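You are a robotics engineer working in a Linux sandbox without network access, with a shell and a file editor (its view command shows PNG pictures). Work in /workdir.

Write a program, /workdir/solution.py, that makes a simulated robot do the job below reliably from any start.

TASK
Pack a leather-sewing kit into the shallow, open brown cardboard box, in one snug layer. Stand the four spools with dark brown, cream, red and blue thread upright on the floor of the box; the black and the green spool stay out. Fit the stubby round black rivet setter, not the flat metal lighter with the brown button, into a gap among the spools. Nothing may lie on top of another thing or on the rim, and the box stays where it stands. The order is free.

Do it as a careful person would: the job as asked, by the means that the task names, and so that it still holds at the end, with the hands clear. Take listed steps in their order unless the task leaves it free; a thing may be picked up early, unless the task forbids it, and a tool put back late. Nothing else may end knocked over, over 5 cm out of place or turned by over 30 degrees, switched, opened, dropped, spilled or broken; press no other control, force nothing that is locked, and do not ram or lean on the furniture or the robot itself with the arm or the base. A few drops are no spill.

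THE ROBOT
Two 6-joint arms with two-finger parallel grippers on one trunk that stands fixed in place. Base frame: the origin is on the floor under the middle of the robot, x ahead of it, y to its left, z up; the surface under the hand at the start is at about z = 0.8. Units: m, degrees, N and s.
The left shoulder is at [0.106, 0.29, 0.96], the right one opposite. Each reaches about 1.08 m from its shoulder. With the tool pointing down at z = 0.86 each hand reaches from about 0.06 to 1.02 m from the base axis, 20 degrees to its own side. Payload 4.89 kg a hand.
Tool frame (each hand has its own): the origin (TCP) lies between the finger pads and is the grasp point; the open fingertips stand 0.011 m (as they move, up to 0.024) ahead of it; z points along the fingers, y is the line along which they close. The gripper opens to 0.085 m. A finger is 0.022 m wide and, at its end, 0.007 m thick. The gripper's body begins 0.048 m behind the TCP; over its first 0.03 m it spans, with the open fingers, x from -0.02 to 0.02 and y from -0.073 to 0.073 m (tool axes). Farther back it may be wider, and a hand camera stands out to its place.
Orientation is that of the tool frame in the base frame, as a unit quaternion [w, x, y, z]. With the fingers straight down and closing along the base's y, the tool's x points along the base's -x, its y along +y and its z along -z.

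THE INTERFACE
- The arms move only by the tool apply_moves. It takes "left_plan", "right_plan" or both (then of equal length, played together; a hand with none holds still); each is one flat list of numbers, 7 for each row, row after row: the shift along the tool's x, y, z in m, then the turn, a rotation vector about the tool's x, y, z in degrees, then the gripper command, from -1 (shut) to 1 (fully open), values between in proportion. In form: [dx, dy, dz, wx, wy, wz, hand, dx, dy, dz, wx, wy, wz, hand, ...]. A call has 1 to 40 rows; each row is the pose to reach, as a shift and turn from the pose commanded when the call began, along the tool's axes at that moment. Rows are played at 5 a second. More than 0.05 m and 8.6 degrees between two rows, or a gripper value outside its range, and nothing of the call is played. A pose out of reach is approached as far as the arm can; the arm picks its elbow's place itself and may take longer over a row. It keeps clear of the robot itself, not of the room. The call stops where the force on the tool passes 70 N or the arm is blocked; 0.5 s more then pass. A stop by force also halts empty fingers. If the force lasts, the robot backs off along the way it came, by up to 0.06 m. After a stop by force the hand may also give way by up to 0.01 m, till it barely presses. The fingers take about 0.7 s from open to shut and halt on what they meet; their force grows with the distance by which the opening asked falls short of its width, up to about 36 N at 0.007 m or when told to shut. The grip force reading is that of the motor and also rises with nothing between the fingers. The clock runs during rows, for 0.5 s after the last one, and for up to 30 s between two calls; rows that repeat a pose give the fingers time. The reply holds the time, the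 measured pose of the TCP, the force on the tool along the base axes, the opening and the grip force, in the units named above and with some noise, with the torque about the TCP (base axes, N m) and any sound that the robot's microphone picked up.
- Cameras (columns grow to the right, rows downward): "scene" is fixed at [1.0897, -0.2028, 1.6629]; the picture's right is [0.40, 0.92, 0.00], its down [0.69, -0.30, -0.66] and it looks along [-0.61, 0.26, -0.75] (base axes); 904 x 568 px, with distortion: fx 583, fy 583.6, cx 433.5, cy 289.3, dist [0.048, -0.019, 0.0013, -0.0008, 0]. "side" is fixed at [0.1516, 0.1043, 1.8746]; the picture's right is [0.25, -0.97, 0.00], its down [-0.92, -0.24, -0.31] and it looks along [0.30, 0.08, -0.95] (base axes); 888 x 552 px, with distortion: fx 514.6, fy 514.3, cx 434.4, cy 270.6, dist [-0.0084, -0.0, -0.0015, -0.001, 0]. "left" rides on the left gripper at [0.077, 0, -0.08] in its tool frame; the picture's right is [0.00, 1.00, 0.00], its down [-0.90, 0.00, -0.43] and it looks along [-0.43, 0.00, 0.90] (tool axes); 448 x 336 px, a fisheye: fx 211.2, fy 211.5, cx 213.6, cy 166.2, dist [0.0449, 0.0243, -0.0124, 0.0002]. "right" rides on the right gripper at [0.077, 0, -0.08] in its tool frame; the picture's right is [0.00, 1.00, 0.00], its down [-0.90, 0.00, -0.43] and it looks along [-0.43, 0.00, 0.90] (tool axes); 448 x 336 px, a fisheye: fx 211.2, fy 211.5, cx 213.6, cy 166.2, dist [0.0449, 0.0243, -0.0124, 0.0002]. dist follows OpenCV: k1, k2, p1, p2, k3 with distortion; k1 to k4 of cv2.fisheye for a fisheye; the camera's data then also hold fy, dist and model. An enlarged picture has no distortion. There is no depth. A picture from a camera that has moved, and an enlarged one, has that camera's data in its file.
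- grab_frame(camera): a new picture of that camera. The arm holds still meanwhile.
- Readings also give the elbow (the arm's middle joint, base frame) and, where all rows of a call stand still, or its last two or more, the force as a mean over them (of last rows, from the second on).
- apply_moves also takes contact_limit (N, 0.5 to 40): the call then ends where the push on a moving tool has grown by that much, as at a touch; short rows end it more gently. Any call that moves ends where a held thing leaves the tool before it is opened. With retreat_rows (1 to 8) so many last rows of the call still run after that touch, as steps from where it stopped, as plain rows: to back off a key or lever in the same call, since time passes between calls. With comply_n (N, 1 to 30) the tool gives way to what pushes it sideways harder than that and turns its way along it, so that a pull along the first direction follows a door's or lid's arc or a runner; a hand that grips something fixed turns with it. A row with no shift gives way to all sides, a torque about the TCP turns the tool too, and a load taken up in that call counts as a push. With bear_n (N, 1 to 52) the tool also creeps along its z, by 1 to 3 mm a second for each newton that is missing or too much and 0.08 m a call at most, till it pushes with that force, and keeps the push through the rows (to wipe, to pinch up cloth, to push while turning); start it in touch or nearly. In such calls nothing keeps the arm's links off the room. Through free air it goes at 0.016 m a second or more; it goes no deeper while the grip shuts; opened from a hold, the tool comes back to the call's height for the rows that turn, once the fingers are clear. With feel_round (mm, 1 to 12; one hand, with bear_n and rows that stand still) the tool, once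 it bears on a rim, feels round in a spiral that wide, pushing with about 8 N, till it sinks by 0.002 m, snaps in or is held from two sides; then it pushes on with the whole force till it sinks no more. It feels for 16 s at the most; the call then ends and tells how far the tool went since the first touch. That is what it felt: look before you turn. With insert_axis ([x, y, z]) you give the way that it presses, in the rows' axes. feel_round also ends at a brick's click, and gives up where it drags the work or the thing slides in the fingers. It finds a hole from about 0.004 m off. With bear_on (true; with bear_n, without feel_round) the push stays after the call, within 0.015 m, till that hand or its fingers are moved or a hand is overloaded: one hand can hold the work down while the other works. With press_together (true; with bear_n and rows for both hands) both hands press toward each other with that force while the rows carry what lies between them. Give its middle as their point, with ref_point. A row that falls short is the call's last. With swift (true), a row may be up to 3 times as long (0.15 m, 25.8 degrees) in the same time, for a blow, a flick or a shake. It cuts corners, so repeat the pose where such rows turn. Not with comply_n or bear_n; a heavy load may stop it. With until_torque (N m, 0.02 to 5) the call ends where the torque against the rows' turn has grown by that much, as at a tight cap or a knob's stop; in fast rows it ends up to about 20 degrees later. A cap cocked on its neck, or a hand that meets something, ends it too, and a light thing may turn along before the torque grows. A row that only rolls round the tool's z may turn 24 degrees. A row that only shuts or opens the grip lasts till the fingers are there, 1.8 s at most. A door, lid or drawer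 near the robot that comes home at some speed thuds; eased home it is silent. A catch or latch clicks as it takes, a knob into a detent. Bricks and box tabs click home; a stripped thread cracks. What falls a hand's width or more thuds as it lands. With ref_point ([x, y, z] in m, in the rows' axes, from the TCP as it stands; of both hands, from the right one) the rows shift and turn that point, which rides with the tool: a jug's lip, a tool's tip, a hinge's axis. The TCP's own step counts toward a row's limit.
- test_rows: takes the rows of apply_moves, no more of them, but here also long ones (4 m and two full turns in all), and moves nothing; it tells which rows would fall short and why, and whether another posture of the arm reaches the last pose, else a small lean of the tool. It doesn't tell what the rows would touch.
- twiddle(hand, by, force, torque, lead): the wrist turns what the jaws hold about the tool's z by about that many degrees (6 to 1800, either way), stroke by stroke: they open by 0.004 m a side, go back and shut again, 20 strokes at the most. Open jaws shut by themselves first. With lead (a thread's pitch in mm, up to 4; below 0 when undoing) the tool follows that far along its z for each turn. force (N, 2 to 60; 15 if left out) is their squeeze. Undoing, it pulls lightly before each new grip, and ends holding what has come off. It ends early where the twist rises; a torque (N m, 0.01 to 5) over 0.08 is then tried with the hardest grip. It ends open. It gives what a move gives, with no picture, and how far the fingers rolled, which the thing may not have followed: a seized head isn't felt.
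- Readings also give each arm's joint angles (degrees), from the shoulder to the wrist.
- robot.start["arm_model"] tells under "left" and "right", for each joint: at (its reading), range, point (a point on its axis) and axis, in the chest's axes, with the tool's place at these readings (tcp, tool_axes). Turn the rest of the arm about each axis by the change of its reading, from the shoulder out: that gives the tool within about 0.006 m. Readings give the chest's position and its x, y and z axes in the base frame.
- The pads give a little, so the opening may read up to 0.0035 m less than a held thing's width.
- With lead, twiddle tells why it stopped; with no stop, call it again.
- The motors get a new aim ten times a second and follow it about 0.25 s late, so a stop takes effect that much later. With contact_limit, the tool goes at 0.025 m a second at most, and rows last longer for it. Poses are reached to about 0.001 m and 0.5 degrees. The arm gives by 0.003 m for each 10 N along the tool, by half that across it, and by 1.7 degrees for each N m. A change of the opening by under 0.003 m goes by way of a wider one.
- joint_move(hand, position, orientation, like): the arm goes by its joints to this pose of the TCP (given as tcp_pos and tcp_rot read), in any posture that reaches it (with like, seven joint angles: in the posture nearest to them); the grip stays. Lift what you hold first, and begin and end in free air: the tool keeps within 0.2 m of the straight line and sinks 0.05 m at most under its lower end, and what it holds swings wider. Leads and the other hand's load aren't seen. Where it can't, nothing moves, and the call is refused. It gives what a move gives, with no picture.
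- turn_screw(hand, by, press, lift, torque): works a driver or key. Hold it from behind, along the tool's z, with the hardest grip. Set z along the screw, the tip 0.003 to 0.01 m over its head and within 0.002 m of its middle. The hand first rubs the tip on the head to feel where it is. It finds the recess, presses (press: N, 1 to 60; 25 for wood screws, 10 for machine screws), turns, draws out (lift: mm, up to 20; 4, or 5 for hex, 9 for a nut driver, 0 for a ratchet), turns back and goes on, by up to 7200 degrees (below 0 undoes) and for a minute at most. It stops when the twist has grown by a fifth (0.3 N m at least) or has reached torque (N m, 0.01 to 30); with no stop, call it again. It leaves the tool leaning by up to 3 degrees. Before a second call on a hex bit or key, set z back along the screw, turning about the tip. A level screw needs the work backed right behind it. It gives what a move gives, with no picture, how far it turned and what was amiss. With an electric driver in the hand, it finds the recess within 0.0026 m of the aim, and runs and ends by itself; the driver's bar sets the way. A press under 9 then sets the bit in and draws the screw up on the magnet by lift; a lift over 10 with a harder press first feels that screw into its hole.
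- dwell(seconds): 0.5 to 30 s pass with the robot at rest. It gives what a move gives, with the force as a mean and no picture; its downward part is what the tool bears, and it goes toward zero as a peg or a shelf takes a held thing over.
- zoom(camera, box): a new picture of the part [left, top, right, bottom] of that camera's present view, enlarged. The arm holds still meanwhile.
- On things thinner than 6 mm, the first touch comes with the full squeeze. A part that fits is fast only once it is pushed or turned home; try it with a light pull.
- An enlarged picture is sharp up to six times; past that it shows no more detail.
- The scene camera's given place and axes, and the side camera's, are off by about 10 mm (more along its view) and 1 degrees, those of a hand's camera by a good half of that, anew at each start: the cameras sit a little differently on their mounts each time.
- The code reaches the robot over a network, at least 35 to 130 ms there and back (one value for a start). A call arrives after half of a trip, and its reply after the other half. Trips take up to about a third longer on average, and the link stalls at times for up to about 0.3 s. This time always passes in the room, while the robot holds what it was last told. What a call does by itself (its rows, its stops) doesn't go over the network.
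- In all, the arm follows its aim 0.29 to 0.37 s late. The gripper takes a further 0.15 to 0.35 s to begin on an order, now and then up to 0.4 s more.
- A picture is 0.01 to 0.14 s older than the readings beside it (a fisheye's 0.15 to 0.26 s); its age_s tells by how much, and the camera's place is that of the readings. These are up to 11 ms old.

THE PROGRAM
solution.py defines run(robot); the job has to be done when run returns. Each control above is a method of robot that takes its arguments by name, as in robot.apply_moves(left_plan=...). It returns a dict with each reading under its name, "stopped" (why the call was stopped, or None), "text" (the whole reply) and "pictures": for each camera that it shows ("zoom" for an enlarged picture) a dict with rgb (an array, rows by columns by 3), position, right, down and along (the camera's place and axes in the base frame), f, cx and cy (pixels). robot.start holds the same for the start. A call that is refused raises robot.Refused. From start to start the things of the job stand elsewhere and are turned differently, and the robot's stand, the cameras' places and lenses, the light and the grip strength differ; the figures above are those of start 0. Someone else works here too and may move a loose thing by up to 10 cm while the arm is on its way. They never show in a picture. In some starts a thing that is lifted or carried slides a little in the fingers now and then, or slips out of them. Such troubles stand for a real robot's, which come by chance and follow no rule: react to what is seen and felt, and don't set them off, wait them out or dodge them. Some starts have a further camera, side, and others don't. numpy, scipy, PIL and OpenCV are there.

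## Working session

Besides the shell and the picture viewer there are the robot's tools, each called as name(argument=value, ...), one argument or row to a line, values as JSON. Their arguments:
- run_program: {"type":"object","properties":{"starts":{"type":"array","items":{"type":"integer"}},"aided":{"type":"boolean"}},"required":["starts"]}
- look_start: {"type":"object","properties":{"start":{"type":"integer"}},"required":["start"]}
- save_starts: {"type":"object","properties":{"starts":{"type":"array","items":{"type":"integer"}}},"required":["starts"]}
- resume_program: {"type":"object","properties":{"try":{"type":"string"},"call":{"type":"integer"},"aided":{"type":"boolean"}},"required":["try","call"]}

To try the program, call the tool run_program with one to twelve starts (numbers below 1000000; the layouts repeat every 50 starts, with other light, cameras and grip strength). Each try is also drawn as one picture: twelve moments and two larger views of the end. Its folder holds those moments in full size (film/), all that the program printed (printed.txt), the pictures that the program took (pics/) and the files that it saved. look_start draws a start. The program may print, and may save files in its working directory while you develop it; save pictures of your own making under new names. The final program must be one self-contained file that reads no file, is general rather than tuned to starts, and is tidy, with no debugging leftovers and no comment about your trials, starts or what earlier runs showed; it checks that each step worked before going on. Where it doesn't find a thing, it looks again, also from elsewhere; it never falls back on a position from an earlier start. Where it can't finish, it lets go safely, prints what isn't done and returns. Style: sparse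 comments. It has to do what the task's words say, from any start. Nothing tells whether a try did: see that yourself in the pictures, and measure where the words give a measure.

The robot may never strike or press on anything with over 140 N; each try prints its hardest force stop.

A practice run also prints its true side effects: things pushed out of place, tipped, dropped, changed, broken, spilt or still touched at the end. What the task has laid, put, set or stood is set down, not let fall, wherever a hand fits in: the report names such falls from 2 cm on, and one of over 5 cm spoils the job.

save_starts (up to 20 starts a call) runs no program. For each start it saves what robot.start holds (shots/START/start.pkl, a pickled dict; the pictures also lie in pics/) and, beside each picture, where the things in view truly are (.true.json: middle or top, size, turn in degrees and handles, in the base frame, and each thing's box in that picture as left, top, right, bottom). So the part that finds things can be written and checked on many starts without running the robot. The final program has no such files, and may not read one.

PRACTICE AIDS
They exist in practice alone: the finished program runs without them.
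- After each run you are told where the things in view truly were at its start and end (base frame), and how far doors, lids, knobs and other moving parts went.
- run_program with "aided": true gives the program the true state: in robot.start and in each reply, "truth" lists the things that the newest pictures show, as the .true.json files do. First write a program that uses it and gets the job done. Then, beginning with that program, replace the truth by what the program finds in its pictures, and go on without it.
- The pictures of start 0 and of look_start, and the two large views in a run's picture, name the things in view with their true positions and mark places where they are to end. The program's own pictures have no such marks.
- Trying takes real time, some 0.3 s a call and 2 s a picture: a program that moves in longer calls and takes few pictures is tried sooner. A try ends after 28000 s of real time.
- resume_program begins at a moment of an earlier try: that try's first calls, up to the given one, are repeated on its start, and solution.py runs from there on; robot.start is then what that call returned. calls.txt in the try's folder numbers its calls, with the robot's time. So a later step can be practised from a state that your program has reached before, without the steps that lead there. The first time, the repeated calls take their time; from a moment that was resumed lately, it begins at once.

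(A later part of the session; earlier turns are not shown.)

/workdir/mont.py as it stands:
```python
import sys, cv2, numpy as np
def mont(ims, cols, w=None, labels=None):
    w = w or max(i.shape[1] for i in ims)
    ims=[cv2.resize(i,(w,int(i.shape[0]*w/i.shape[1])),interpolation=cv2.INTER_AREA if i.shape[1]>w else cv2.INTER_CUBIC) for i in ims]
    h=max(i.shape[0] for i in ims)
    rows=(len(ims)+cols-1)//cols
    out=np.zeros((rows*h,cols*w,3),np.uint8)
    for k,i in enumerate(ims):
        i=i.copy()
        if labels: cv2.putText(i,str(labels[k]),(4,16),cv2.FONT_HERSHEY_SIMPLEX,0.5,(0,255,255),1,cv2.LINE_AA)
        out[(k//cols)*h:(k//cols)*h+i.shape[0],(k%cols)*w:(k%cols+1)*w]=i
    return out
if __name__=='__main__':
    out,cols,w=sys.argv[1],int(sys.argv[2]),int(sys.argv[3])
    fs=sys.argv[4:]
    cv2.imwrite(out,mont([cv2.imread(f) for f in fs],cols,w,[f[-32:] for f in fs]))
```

View /workdir/v/a.png

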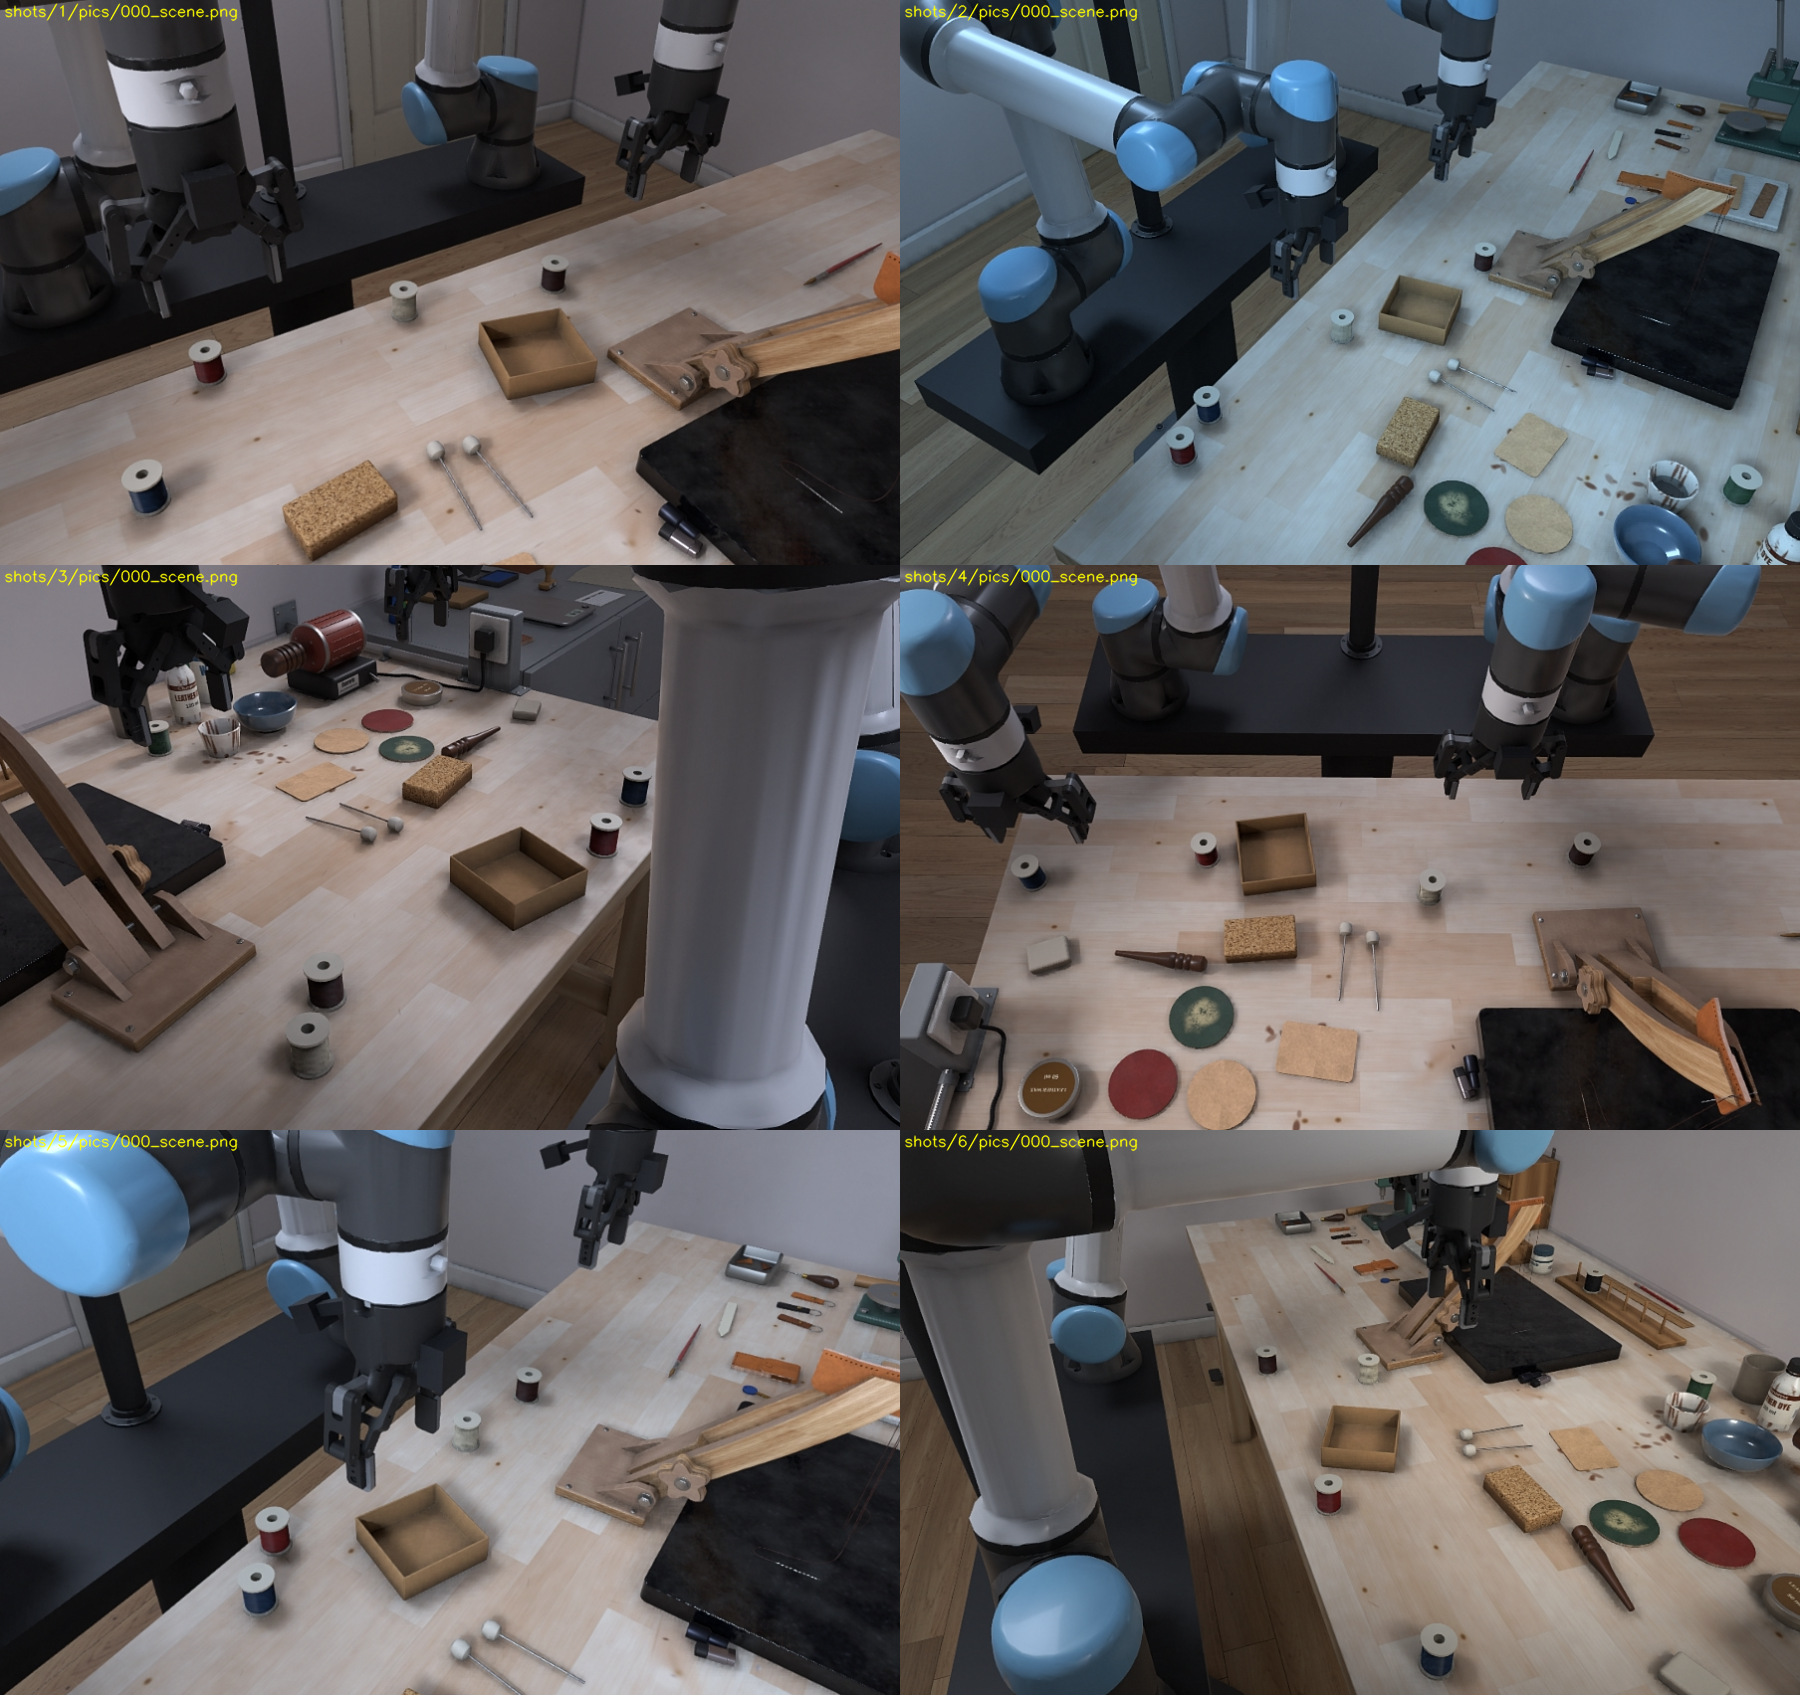

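```bash
cd /workdir; mkdir -p dev; cat > dev/base.py <<'E'
import numpy as np, cv2, pickle, time
from scipy.spatial.transform import Rotation as Rot

def qR(q): return Rot.from_quat([q[1],q[2],q[3],q[0]]).as_matrix()
def Rq(R):
    x,y,z,w=Rot.from_matrix(R).as_quat(); return [float(w),float(x),float(y),float(z)]
DOWN=np.diag([-1.,1,-1])
def rv(v): return Rot.from_rotvec(np.radians(v)).as_matrix()
def down(yaw=0,lean=(0,0)): return rv([lean[0],lean[1],0])@rv([0,0,yaw])@DOWN

class Arm:
    def __init__(s,robot,name):
        s.robot=robot; s.name=name; s.r=robot.start; s.sync(); s.g=1.0
    def sync(s):
        s.p=np.array(s.r[s.name+'_tcp_pos']); s.R=qR(s.r[s.name+'_tcp_rot'])
    def rows(s,p,R,g,step=0.04,ang=8):
        d=s.R.T@(np.array(p)-s.p); w=np.degrees(Rot.from_matrix(s.R.T@R).as_rotvec())
        n=int(max(1,np.ceil(np.linalg.norm(d)/step),np.ceil(np.linalg.norm(w)/ang)))
        return [float(x) for k in range(1,n+1) for x in (*(d*k/n),*(w*k/n),g)]
    def move(s,p=None,R=None,g=None,step=0.04,hold=1,**kw):
        p=s.p if p is None else np.array(p,float); R=s.R if R is None else R; g=s.g if g is None else g
        rows=s.rows(p,R,g,step); rows+=rows[-7:]*hold
        t=time.time()
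        s.r=s.robot.apply_moves(**{s.name+'_plan':rows},**kw)
        s.g=g
        s.p,s.R=p,R
        e=np.array(s.r[s.name+'_tcp_pos'])-p
        print('move',s.name,np.round(p,4),'err',np.round(e,4),'stop',s.r['stopped'],'gap',s.r[s.name+'_finger_gap'],'F',s.r[s.name+'_ft_force'],list(s.r.get('pictures',{})),'%.1f'%(time.time()-t))
        if s.r['stopped']: s.sync()
        return s.r
    def test(s,p,R):
        return s.robot.test_rows(**{s.name+'_plan':s.rows(p,R,s.g,0.1,30)})
E
cat > dev/ex1.py <<'E'
def run(robot):
    out=[]
    L=Arm(robot,'left'); R=Arm(robot,'right')
    def shot(tag,r):
        out.append((tag,r)); return r
    print(R.test([0.855,0.087,0.82],down(0)))
    print(L.test([0.855,0.087,0.82],down(0)))
    r=R.move([0.6,-0.05,1.0],down(0)); print(r['text'])
    r=R.move([0.80,0.05,0.93],down(0,(0,-10)))
    r=shot('a',robot.grab_frame(camera='right')); print(r['text'])
    r=shot('z',robot.zoom(camera='right',box=[170,120,320,232])); print(r['text'])
    print({k:(v if k!='rgb' else v.shape) for k,v in r['pictures']['zoom'].items()})
    r=R.move([0.85,0.05,0.88],down(0,(10,-15)))
    r=shot('a',robot.grab_frame(camera='right'))
    r=shot('z',robot.zoom(camera='right',box=[170,120,320,232]))
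    r=R.move([0.83,0.05,0.90],down(60,(25,-15)))
    r=shot('a',robot.grab_frame(camera='right'))
    r=shot('z',robot.zoom(camera='right',box=[150,120,300,232]))
    r=shot('s',robot.grab_frame(camera='scene'))
    r=shot('s',robot.grab_frame(camera='side'))
    pickle.dump(out,open('ex1.pkl','wb'))
E
cat dev/base.py dev/ex1.py > solution.py
```

```text
(no output)
```

run_program(
  starts=[0],
  aided=true,
)

```text
start 0: the program ran to its end; ended at 9 s after 14 calls; force stops 0; side effects: none; picture: runs/002_start0/film.png
truly, at the start (base frame, m): thread spool middle [0.456, 0.272, 0.823], turned -148.0 degrees; gift box top [0.552, 0.141, 0.804], turned 104.0 degrees; thread spool middle [0.462, 0.545, 0.823], turned 5.0 degrees; thread spool middle [0.393, -0.122, 0.823], turned 115.0 degrees; thread spool middle [0.339, 0.096, 0.823], turned 14.0 degrees; rivet setter middle [0.855, 0.087, 0.81], turned -85.0 degrees; clamp knob middle [0.76, 0.253, 0.88], turned to 0.0 degrees (shut -660.0, open 1800.0); moving jaw middle [0.809, 0.272, 0.935], slid to 0.0 (shut -0.006, open 0.015); glue brush middle [0.63, 0.7, 0.805], turned -86.0 degrees; wool dauber middle [0.687, -0.093, 0.807], turned 112.0 degrees; wool dauber middle [0.702, -0.044, 0.807], turned 120.0 degrees; gift box middle [0.552, 0.141, 0.82], turned 104.0 degrees; door key middle [0.776, 0.634, 0.802], turned -10.0 degrees; sanding block middle [0.655, -0.22, 0.815], turned -85.0 degrees; unstitched key pouch middle [0.905, 0.297, 1.06], turned -87.0 degrees; magnetic key pouch middle [0.765, 0.72, 0.804], turned -84.0 degrees
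truly, at the end (base frame, m): thread spool middle [0.456, 0.272, 0.823], turned -148.0 degrees; gift box top [0.552, 0.141, 0.804], turned 104.0 degrees; thread spool middle [0.462, 0.545, 0.823], turned 5.0 degrees; thread spool middle [0.393, -0.122, 0.823], turned 115.0 degrees; thread spool middle [0.339, 0.096, 0.823], turned 14.0 degrees; rivet setter middle [0.855, 0.087, 0.81], turned -85.0 degrees; mini lighter middle [0.869, 0.072, 0.806], turned -75.0 degrees; lighter button middle [0.884, 0.083, 0.806], slid to -0.0 (shut 0.0, open 0.003); leather panel middle [0.825, -0.13, 0.801], turned -98.0 degrees; harness needle middle [0.914, 0.226, 0.83], turned 2.0 degrees; clamp knob middle [0.76, 0.253, 0.88], turned to 0.0 degrees (shut -660.0, open 1800.0); wool dauber middle [0.702, -0.044, 0.807], turned 120.0 degrees; moving jaw middle [0.809, 0.272, 0.935], slid to 0.0 (shut -0.006, open 0.015); wool dauber middle [0.687, -0.093, 0.807], turned 112.0 degrees; dye cup middle [1.025, -0.12, 0.823], turned -90.0 degrees; waxed thread middle [0.947, 0.307, 0.928]
truly, parts that move: clamp knob turns from -660 (shut) to 1800 (open) degrees: 0 at the start, 0 to 0 on the way, 0 at the end; moving jaw slides from -6 (shut) to 15 (open) mm: 0 at the start, 0 to 0 on the way, 0 at the end; lighter button slides from 0 (shut) to 3 (open) mm: -0 at the start, -0 to -0 on the way, -0 at the end
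r', 'centre': [0.687, -0.093, 0.807], 'size': [0.022, 0.022, 0.125], 'yaw': 112.0, 'tilt': 95, 'foot_top_z': [0.789, 0.824]}, {'name': 'wool dauber', 'centre': [0.702, -0.044, 0.807], 'size': [0.022, 0.022, 0.125], 'yaw': 120.0, 'tilt': 95, 'foot_top_z': [0.789, 0.824]}, {'name': 'gift box', 'centre': [0.552, 0.141, 0.82], 'size': [0.12, 0.125, 0.04], 'yaw': 104.0, 'tilt': 0, 'foot_top_z': [0.8, 0.84]}, {'name': 'door key', 'centre': [0.776, 0.634, 0.802], 'size': [0.052, 0.024, 0.004], 'yaw': -10.0, 'tilt': 0, 'foot_top_z': [0.8, 0.804]}, {'name': 'sanding block', 'centre': [0.655, -0.22, 0.815], 'size': [0.11, 0.062, 0.03], 'yaw': -85.0, 'tilt': 0, 'foot_top_z': [0.8, 0.83]}, {'name': 'unstitched key pouch', 'centre': [0.905, 0.297, 1.06], 'size': [0.014, 0.108, 0.052], 'yaw': -87.0, 'tilt': 0, 'foot_top_z': [1.034, 1.086]}, {'name': 'magnetic key pouch', 'centre': [0.765, 0.72, 0.804], 'size': [0.052, 0.107, 0.009], 'yaw': -84.0, 'tilt': 0, 'foot_top_z': [0.8, 0.809]}], 'pictures': {}}
move right [ 0.6  -0.05  1.  ] err [ 0.0024  0.0003 -0.0009] stop None gap 0.0853 F [-0.5, -0.1, -0.4] [] 0.9
t: 2.2
left_tcp_pos: [0.541, 0.4485, 1.0235]
left_tcp_rot: [0.0, 0.0, 1.0, 0.0]
left_ft_force: [0.2, -0.2, -0.2]
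left_moment: [0.02, 0.01, -0.03]
left_finger_gap: 0.0853
left_grasp_force: 0.0
left_joint angles: [-19.5, -1.4, 0.0, 109.2, 107.7, 90.0, -19.5]
left_elbow: [0.0517, 0.4102, 1.3854]
right_tcp_pos: [0.6024, -0.0497, 0.9991]
right_tcp_rot: [0.0, -0.001, 1.0, 0.0]
right_ft_force: [-0.5, -0.1, -0.4]
right_moment: [0.03, -0.01, 0.03]
right_finger_gap: 0.0853
right_grasp_force: 0.1
right_joint angles: [22.6, 23.1, 0.0, 83.2, 106.3, 90.0, 22.5]
right_elbow: [0.2101, -0.3511, 1.349]
right joints allow a turn about the tool's z of: [150.0, -190.0]
chest position: [-0.0, -0.0, 0.96]
chest axes: [[1.0, 0.0, 0.0], [0.0, 1.0, 0.0], [0.0, 0.0, 1.0]]
move right [0.8  0.05 0.93] err [ 0.0008 -0.0017 -0.0014] stop None gap 0.0853 F [0.0, -0.6, -0.3] [] 1.0
taken
2.74 times; it has an f, cx and cy of its own
{'position': array([0.7119, 0.0473, 0.9946]), 'right': array([-0.    ,  1.    , -0.0013]), 'down': array([8.141e-01, 8.000e-04, 5.806e-01]), 'along': array([ 0.5806, -0.0011, -0.8141]), 'f': 578.0, 'cx': 124.1, 'cy': 193.0, 'age_s': 0.216, 'rgb': (448, 448, 3)}
move right [0.85 0.05 0.88] err [-0.0006 -0.0007  0.0001] stop None gap 0.0853 F [0.3, -1.0, -0.2] [] 0.7
move right [0.83 0.05 0.9 ] err [ 0.0003 -0.0005 -0.0001] stop None gap 0.0853 F [0.9, 0.4, 0.5] [] 1.2
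```

```bash
cd /workdir; ls runs/002_start0 runs/002_start0/pics; cut -c1-600 runs/002_start0/printed.txt | head -5; cat runs/002_start0/calls.txt; python3 mont.py v/a.png 3 600 runs/002_start0/pics/*_{right,zoom}*.png
```

```text
runs/002_start0:
calls.txt
ex1.pkl
film
film.png
pics
printed.txt
solution.py

runs/002_start0/pics:
000_left.json
000_left.png
000_right.json
000_right.png
000_scene.json
000_scene.png
000_side.json
000_side.png
005_right.json
005_right.png
006_zoom.json
006_zoom.png
009_right.json
009_right.png
010_zoom.json
010_zoom.png
012_right.json
012_right.png
013_zoom.json
013_zoom.png
014_scene.json
014_scene.png
015_side.json
015_side.png
{'stopped': None, 'text': 'right hand would fall short: row 5 (row 5: joint 3 at its end (1 is at the shoulder); short by 0.026 m and 0.0 degrees; no clear posture reaches the last pose from here; it does with the tool turned by [21.0, -21.0, 0.0] degrees about the base axes)', 'right hand would fall short': 'row 5 (row 5: joint 3 at its end (1 is at the shoulder); short by 0.026 m and 0.0 degrees; no clear posture reaches the last pose from here; it does with the tool turned by [21.0, -21.0, 0.0] degrees about the base axes)', 'truth': [{'name': 'thread spool', 'centre': [0.456, 0.272, 0.823]
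{'stopped': None, 'text': 'every row is in reach', 'every row is in reach': '', 'truth': [{'name': 'thread spool', 'centre': [0.456, 0.272, 0.823], 'size': [0.041, 0.041, 0.047], 'yaw': -148.0, 'tilt': 0, 'foot_top_z': [0.8, 0.847]}, {'name': 'gift box', 'top': [0.552, 0.141, 0.804], 'size': [0.114, 0.119], 'yaw': 104.0}, {'name': 'thread spool', 'centre': [0.462, 0.545, 0.823], 'size': [0.041, 0.041, 0.047], 'yaw': 5.0, 'tilt': 0, 'foot_top_z': [0.8, 0.847]}, {'name': 'thread spool', 'centre': [0.393, -0.122, 0.823], 'size': [0.041, 0.041, 0.047], 'yaw': 115.0, 'tilt': 0, 'foot_top_z': [0.8, 
move right [ 0.6  -0.05  1.  ] err [ 0.0024  0.0003 -0.0009] stop None gap 0.0853 F [-0.5, -0.1, -0.4] [] 0.9
t: 2.2
left_tcp_pos: [0.541, 0.4485, 1.0235]
1 0.1 s test_rows
2 0.2 s test_rows
3 2.2 s apply_moves
4 4.3 s apply_moves
5 4.4 s grab_frame
6 4.5 s zoom
7 5.8 s apply_moves
8 5.9 s grab_frame
9 5.9 s zoom
10 8.5 s apply_moves
11 8.6 s grab_frame
12 8.6 s zoom
13 8.7 s grab_frame
14 8.8 s grab_frame
```

View /workdir/v/a.png

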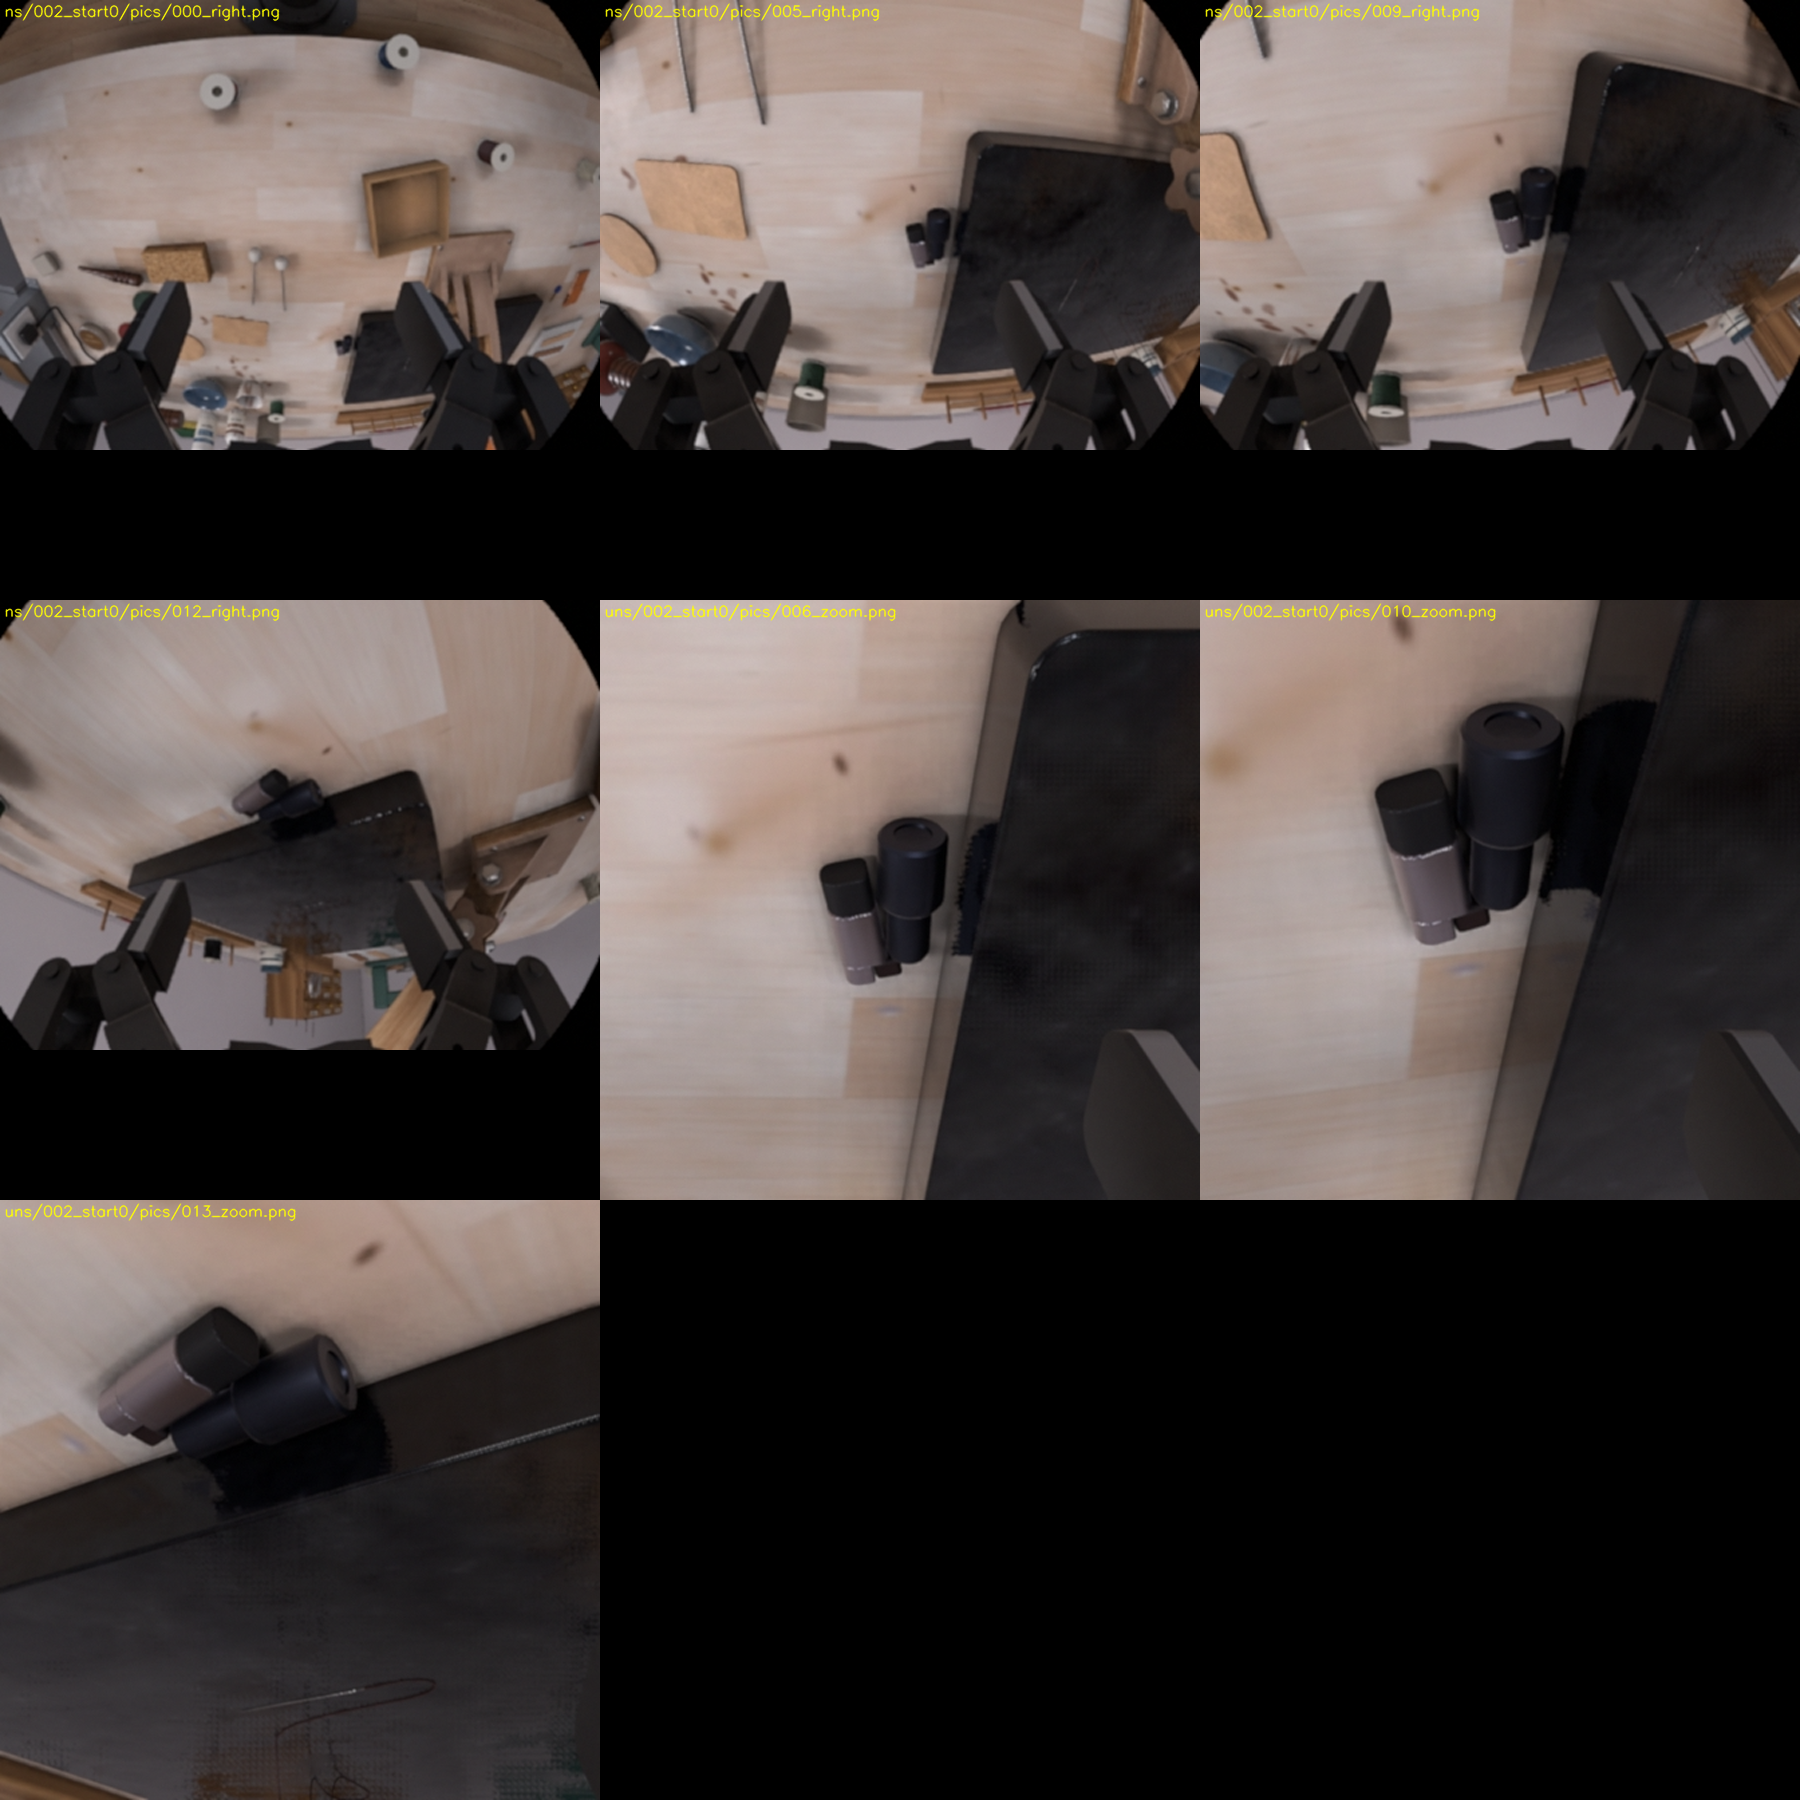

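```bash
cd /workdir; cat > dev/ex2.py <<'E'
def run(robot):
    out=[]
    L=Arm(robot,'left'); R=Arm(robot,'right')
    def shot(tag,r):
        out.append((tag,r)); return r
    shot('start',robot.start)
    S=[t for t in robot.start['truth'] if t['name']=='rivet setter'][0]['centre']
    R.move([0.45,-0.5,1.1],down(0))
    for p,yaw,lean in [([0.5,0.1,1.05],0,(0,0)),([0.45,0.15,0.95],60,(0,0)),([0.45,0.1,1.0],120,(0,0)),([0.5,0.05,0.93],0,(0,20)),([0.45,0.05,1.0],-60,(15,0)),([0.45,0.05,0.95],-120,(0,0)),([0.55,0.05,1.0],0,(-15,-10))]:
        L.move(p,down(yaw,lean),hold=2)
        shot('calL',robot.grab_frame(camera='left'))
    L.move([0.4,0.5,1.1],down(0))
    for p,yaw,lean in [([0.5,-0.1,1.05],0,(0,0)),([0.45,-0.15,0.95],60,(0,0)),([0.45,-0.1,1.0],120,(0,0)),([0.5,-0.05,0.93],0,(0,20)),([0.45,-0.05,1.0],-60,(15,0)),([0.45,-0.05,0.95],-120,(0,0)),([0.55,-0.05,1.0],0,(-15,-10))]:
        R.move(p,down(yaw,lean),hold=2)
        shot('calR',robot.grab_frame(camera='right'))
    def look(A,p,Rm):
        A.move(p,Rm,hold=2)
        r=shot('set',robot.grab_frame(camera=A.name)); c=r['pictures'][A.name]
        d=np.array(S)-c['position']; x,y,z=d@c['right'],d@c['down'],d@c['along']
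        th=np.arctan2(np.hypot(x,y),z); k=th/np.hypot(x,y)*c['f']
        u,v=c['cx']+k*x,c['cy']+k*y
        shot('setz',robot.zoom(camera=A.name,box=[int(u-45),int(v-45),int(u+45),int(v+45)]))
    S=np.array(S)
    R.move(S+[-0.1,-0.05,0.15],down(0))
    look(R,S+[-0.03,-0.02,0.08],down(0,(5,-10)))
    R.move(S+[-0.1,-0.05,0.12],down(-90))
    look(R,S+[0.0,-0.07,0.07],down(-90))
    look(R,S+[0.01,-0.03,0.06],down(-90,(15,-5)))
    R.move(S+[-0.05,-0.05,0.12],down(-170))
    look(R,S+[-0.06,-0.01,0.06],down(-180))
    look(R,S+[-0.02,-0.03,0.06],down(-150,(10,-10)))
    R.move(S+[-0.1,-0.05,0.15],down(-90))
    look(R,S+[-0.1,-0.1,0.1],down(90,(40,0)))
    shot('scene',robot.grab_frame(camera='scene'))
    pickle.dump(out,open('ex.pkl','wb'))
E
cat dev/base.py dev/ex2.py > solution.py
```

```text
(no output)
```

run_program(
  starts=[5],
  aided=true,
)

```text
start 5: the program ran to its end; ended at 77 s after 53 calls; force stops 0; side effects: none; picture: runs/003_start5/film.png
truly, at the start (base frame, m): thread spool middle [0.411, 0.398, 0.823], turned -134.0 degrees; gift box top [0.46, 0.017, 0.804], turned 157.0 degrees; thread spool middle [0.393, 0.235, 0.823], turned -79.0 degrees; thread spool middle [0.302, -0.083, 0.823], turned 30.0 degrees; thread spool middle [0.353, -0.162, 0.823], turned 47.0 degrees; rivet setter middle [0.805, 0.087, 0.81], turned -85.0 degrees; moving jaw middle [0.759, 0.273, 0.935], slid to 0.0 (shut -0.006, open 0.015); clamp knob middle [0.71, 0.253, 0.88], turned to 0.0 degrees (shut -660.0, open 1800.0); wool dauber middle [0.637, -0.093, 0.807], turned 112.0 degrees; sanding block middle [0.605, -0.22, 0.815], turned -85.0 degrees; wool dauber middle [0.652, -0.044, 0.807], turned 120.0 degrees;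 unstitched key pouch middle [0.855, 0.297, 1.06], turned -87.0 degrees; gift box middle [0.46, 0.017, 0.82], turned 157.0 degrees; edge slicker middle [0.638, -0.37, 0.812], turned -8.0 degrees; leather panel middle [0.775, -0.13, 0.801], turned -98.0 degrees; leather coaster middle [0.725, -0.3, 0.802], turned -30.0 degrees
truly, at the end (base frame, m): thread spool middle [0.411, 0.398, 0.823], turned -134.0 degrees; gift box top [0.46, 0.017, 0.804], turned 157.0 degrees; thread spool middle [0.393, 0.235, 0.823], turned -79.0 degrees; thread spool middle [0.302, -0.083, 0.823], turned 30.0 degrees; thread spool middle [0.353, -0.162, 0.823], turned 47.0 degrees; rivet setter middle [0.805, 0.087, 0.81], turned -85.0 degrees; leather panel middle [0.775, -0.13, 0.801], turned -98.0 degrees; mini lighter middle [0.819, 0.073, 0.806], turned -75.0 degrees; lighter button middle [0.834, 0.083, 0.806], slid to -0.0 (shut 0.0, open 0.003); wool dauber middle [0.652, -0.044, 0.807], turned 120.0 degrees; wool dauber middle [0.637, -0.093, 0.807], turned 112.0 degrees; dye cup middle [0.975, -0.12, 0.823], turned -90.0 degrees; leather coaster middle [0.835, -0.26, 0.802], turned -90.0 degrees; sanding block middle [0.605, -0.22, 0.815], turned -85.0 degrees; leather coaster middle [0.725, -0.3, 0.802], turned -30.0 degrees; water bowl middle [0.98, -0.23, 0.823], turned -90.0 degrees
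truly, parts that move: moving jaw slides from -6 (shut) to 15 (open) mm: 0 at the start, 0 to 0 on the way, 0 at the end; clamp knob turns from -660 (shut) to 1800 (open) degrees: 0 at the start, 0 to 0 on the way, 0 at the end; lighter button slides from 0 (shut) to 3 (open) mm: -0 at the start, -0 to -0 on the way, -0 at the end
e gap 0.0855 F [-0.1, 0.0, -1.2] [] 1.3
move left [0.45 0.1  1.  ] err [ 0.0012 -0.0008  0.    ] stop None gap 0.0855 F [-0.4, 0.3, -0.2] [] 1.3
move left [0.5  0.05 0.93] err [ 0.0006 -0.001   0.001 ] stop None gap 0.0855 F [0.5, 0.4, 0.0] [] 2.1
move left [0.45 0.05 1.  ] err [-0.001  -0.0001 -0.0006] stop None gap 0.0855 F [-0.7, -0.1, 0.6] [] 1.4
move left [0.45 0.05 0.95] err [ 0.0005 -0.0002  0.0008] stop None gap 0.0855 F [-0.3, -0.8, 0.1] [] 1.3
move left [0.55 0.05 1.  ] err [ 0.      0.0015 -0.0012] stop None gap 0.0855 F [0.6, -0.3, 0.0] [] 2.0
move left [0.4 0.5 1.1] err [-0.0006 -0.0017 -0.0004] stop None gap 0.0855 F [0.6, -0.4, 0.3] [] 1.7
move right [ 0.5  -0.1   1.05] err [ 0.0017 -0.0032 -0.0002] stop None gap 0.0852 F [-0.6, 0.3, 0.1] [] 1.6
move right [ 0.45 -0.15  0.95] err [ 0.0013 -0.0006 -0.0003] stop None gap 0.0852 F [-0.6, -0.5, 0.1] [] 1.3
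move right [ 0.45 -0.1   1.  ] err [0.0002 0.0003 0.0005] stop None gap 0.0852 F [0.9, -0.2, 0.5] [] 1.3
move right [ 0.5  -0.05  0.93] err [-0.0022  0.0005  0.0008] stop None gap 0.0852 F [-0.7, -0.1, -0.2] [] 2.0
move right [ 0.45 -0.05  1.  ] err [0.0008 0.     0.0007] stop None gap 0.0852 F [-0.1, 1.1, -0.4] [] 1.3
move right [ 0.45 -0.05  0.95] err [ 0.0007 -0.0003  0.0004] stop None gap 0.0852 F [0.8, 0.1, -0.1] [] 1.3
move right [ 0.55 -0.05  1.  ] err [ 0.0003 -0.0003 -0.0006] stop None gap 0.0852 F [0.0, 0.1, -0.3] [] 2.1
move right [0.705 0.037 0.96 ] err [0.0003 0.0005 0.002 ] stop None gap 0.0852 F [0.5, 1.1, 0.7] [] 1.1
move right [0.775 0.067 0.89 ] err [-0.0023 -0.0005  0.0002] stop None gap 0.0852 F [0.4, 0.8, 0.9] [] 0.9
move right [0.705 0.037 0.93 ] err [-0.0005 -0.0014  0.0004] stop None gap 0.0852 F [1.1, -0.6, -0.1] [] 1.6
move right [0.805 0.017 0.88 ] err [-0.0026 -0.0036  0.0013] stop None gap 0.0852 F [-0.7, -0.4, 0.2] [] 1.1
move right [0.815 0.057 0.87 ] err [-0.001  -0.0002  0.0017] stop None gap 0.0852 F [-0.2, -0.1, -0.4] [] 0.8
move right [0.755 0.037 0.93 ] err [ 0.0139  0.0028 -0.0127] stop None gap 0.0852 F [0.6, -0.2, -0.6] [] 1.2
move right [0.745 0.077 0.87 ] err [ 0.0235 -0.0362  0.0437] stop None gap 0.0852 F [-0.8, -0.4, 0.3] [] 0.8
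move right [0.785 0.057 0.87 ] err [ 0.0285 -0.0141  0.0459] stop None gap 0.0852 F [0.4, 0.2, 0.2] [] 1.0
move right [0.705 0.037 0.96 ] err [ 0.0421 -0.0546  0.0404] stop None gap 0.0852 F [0.1, 0.4, -0.2] [] 1.2
move right [ 0.705 -0.013  0.91 ] err [ 0.0665 -0.0458  0.0395] stop None gap 0.0852 F [0.6, -0.1, 0.0] [] 3.0
```

```bash
cd /workdir; python3 mont.py v/a.png 3 600 runs/003_start5/pics/*_zoom*.png; python3 mont.py v/b.png 4 448 runs/003_start5/pics/0[0-3]*_{left,right}*.png; python3 - <<'E'
import pickle,numpy as np,sys
sys.path.insert(0,'dev')
from base import *
o=pickle.load(open('runs/003_start5/ex.pkl','rb'))
print(o[1][1].keys())
E
python3 - <<'E'
import pickle,numpy as np,sys
sys.path.insert(0,'/workdir/dev')
from base import *
o=pickle.load(open('/workdir/runs/003_start5/ex.pkl','rb'))
for t,r in o:
    for n,c in r['pictures'].items():
        if n in('left','right'):
            A=np.c_[c['right'],c['down'],c['along']]
            s=np.sin(np.arcsin(0.43))
            M=np.array([[0,1,0],[-0.903,0,-0.4296],[-0.4296,0,0.903]]).T
            Rt=A@M.T
            print(t,n,np.round(c['position']-Rt@[0.077,0,-0.08],4), c['age_s'])
E
```

```text
dict_keys(['stopped', 'text', 'taken', 'truth', 'pictures'])
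start right [ 0.5416 -0.1437  1.1176] 0.251
start left [0.5233 0.3264 1.1227] 0.239
calL left [0.5003 0.1013 1.0529] 0.224
calL left [0.4512 0.1497 0.9494] 0.221
calL left [0.4514 0.0997 1.0002] 0.232
calL left [0.5012 0.0496 0.9313] 0.251
calL left [0.4494 0.0504 0.9999] 0.238
calL left [0.451  0.0502 0.9508] 0.235
calL left [0.5501 0.0519 0.999 ] 0.221
calR right [ 0.5016 -0.1019  1.0504] 0.246
calR right [ 0.4514 -0.1495  0.9505] 0.233
calR right [ 0.4501 -0.0988  1.0008] 0.254
calR right [ 0.4979 -0.0484  0.9311] 0.226
calR right [ 0.4507 -0.0491  1.001 ] 0.237
calR right [ 0.4507 -0.0498  0.9507] 0.224
calR right [ 0.5505 -0.0493  1.0001] 0.243
set right [0.7727 0.0672 0.8908] 0.249
set right [0.8024 0.0143 0.8815] 0.224
set right [0.8141 0.0576 0.8721] 0.239
set right [0.7683 0.0416 0.9142] 0.225
set right [0.8133 0.044  0.9163] 0.24
set right [ 0.7712 -0.0579  0.9506] 0.245
```

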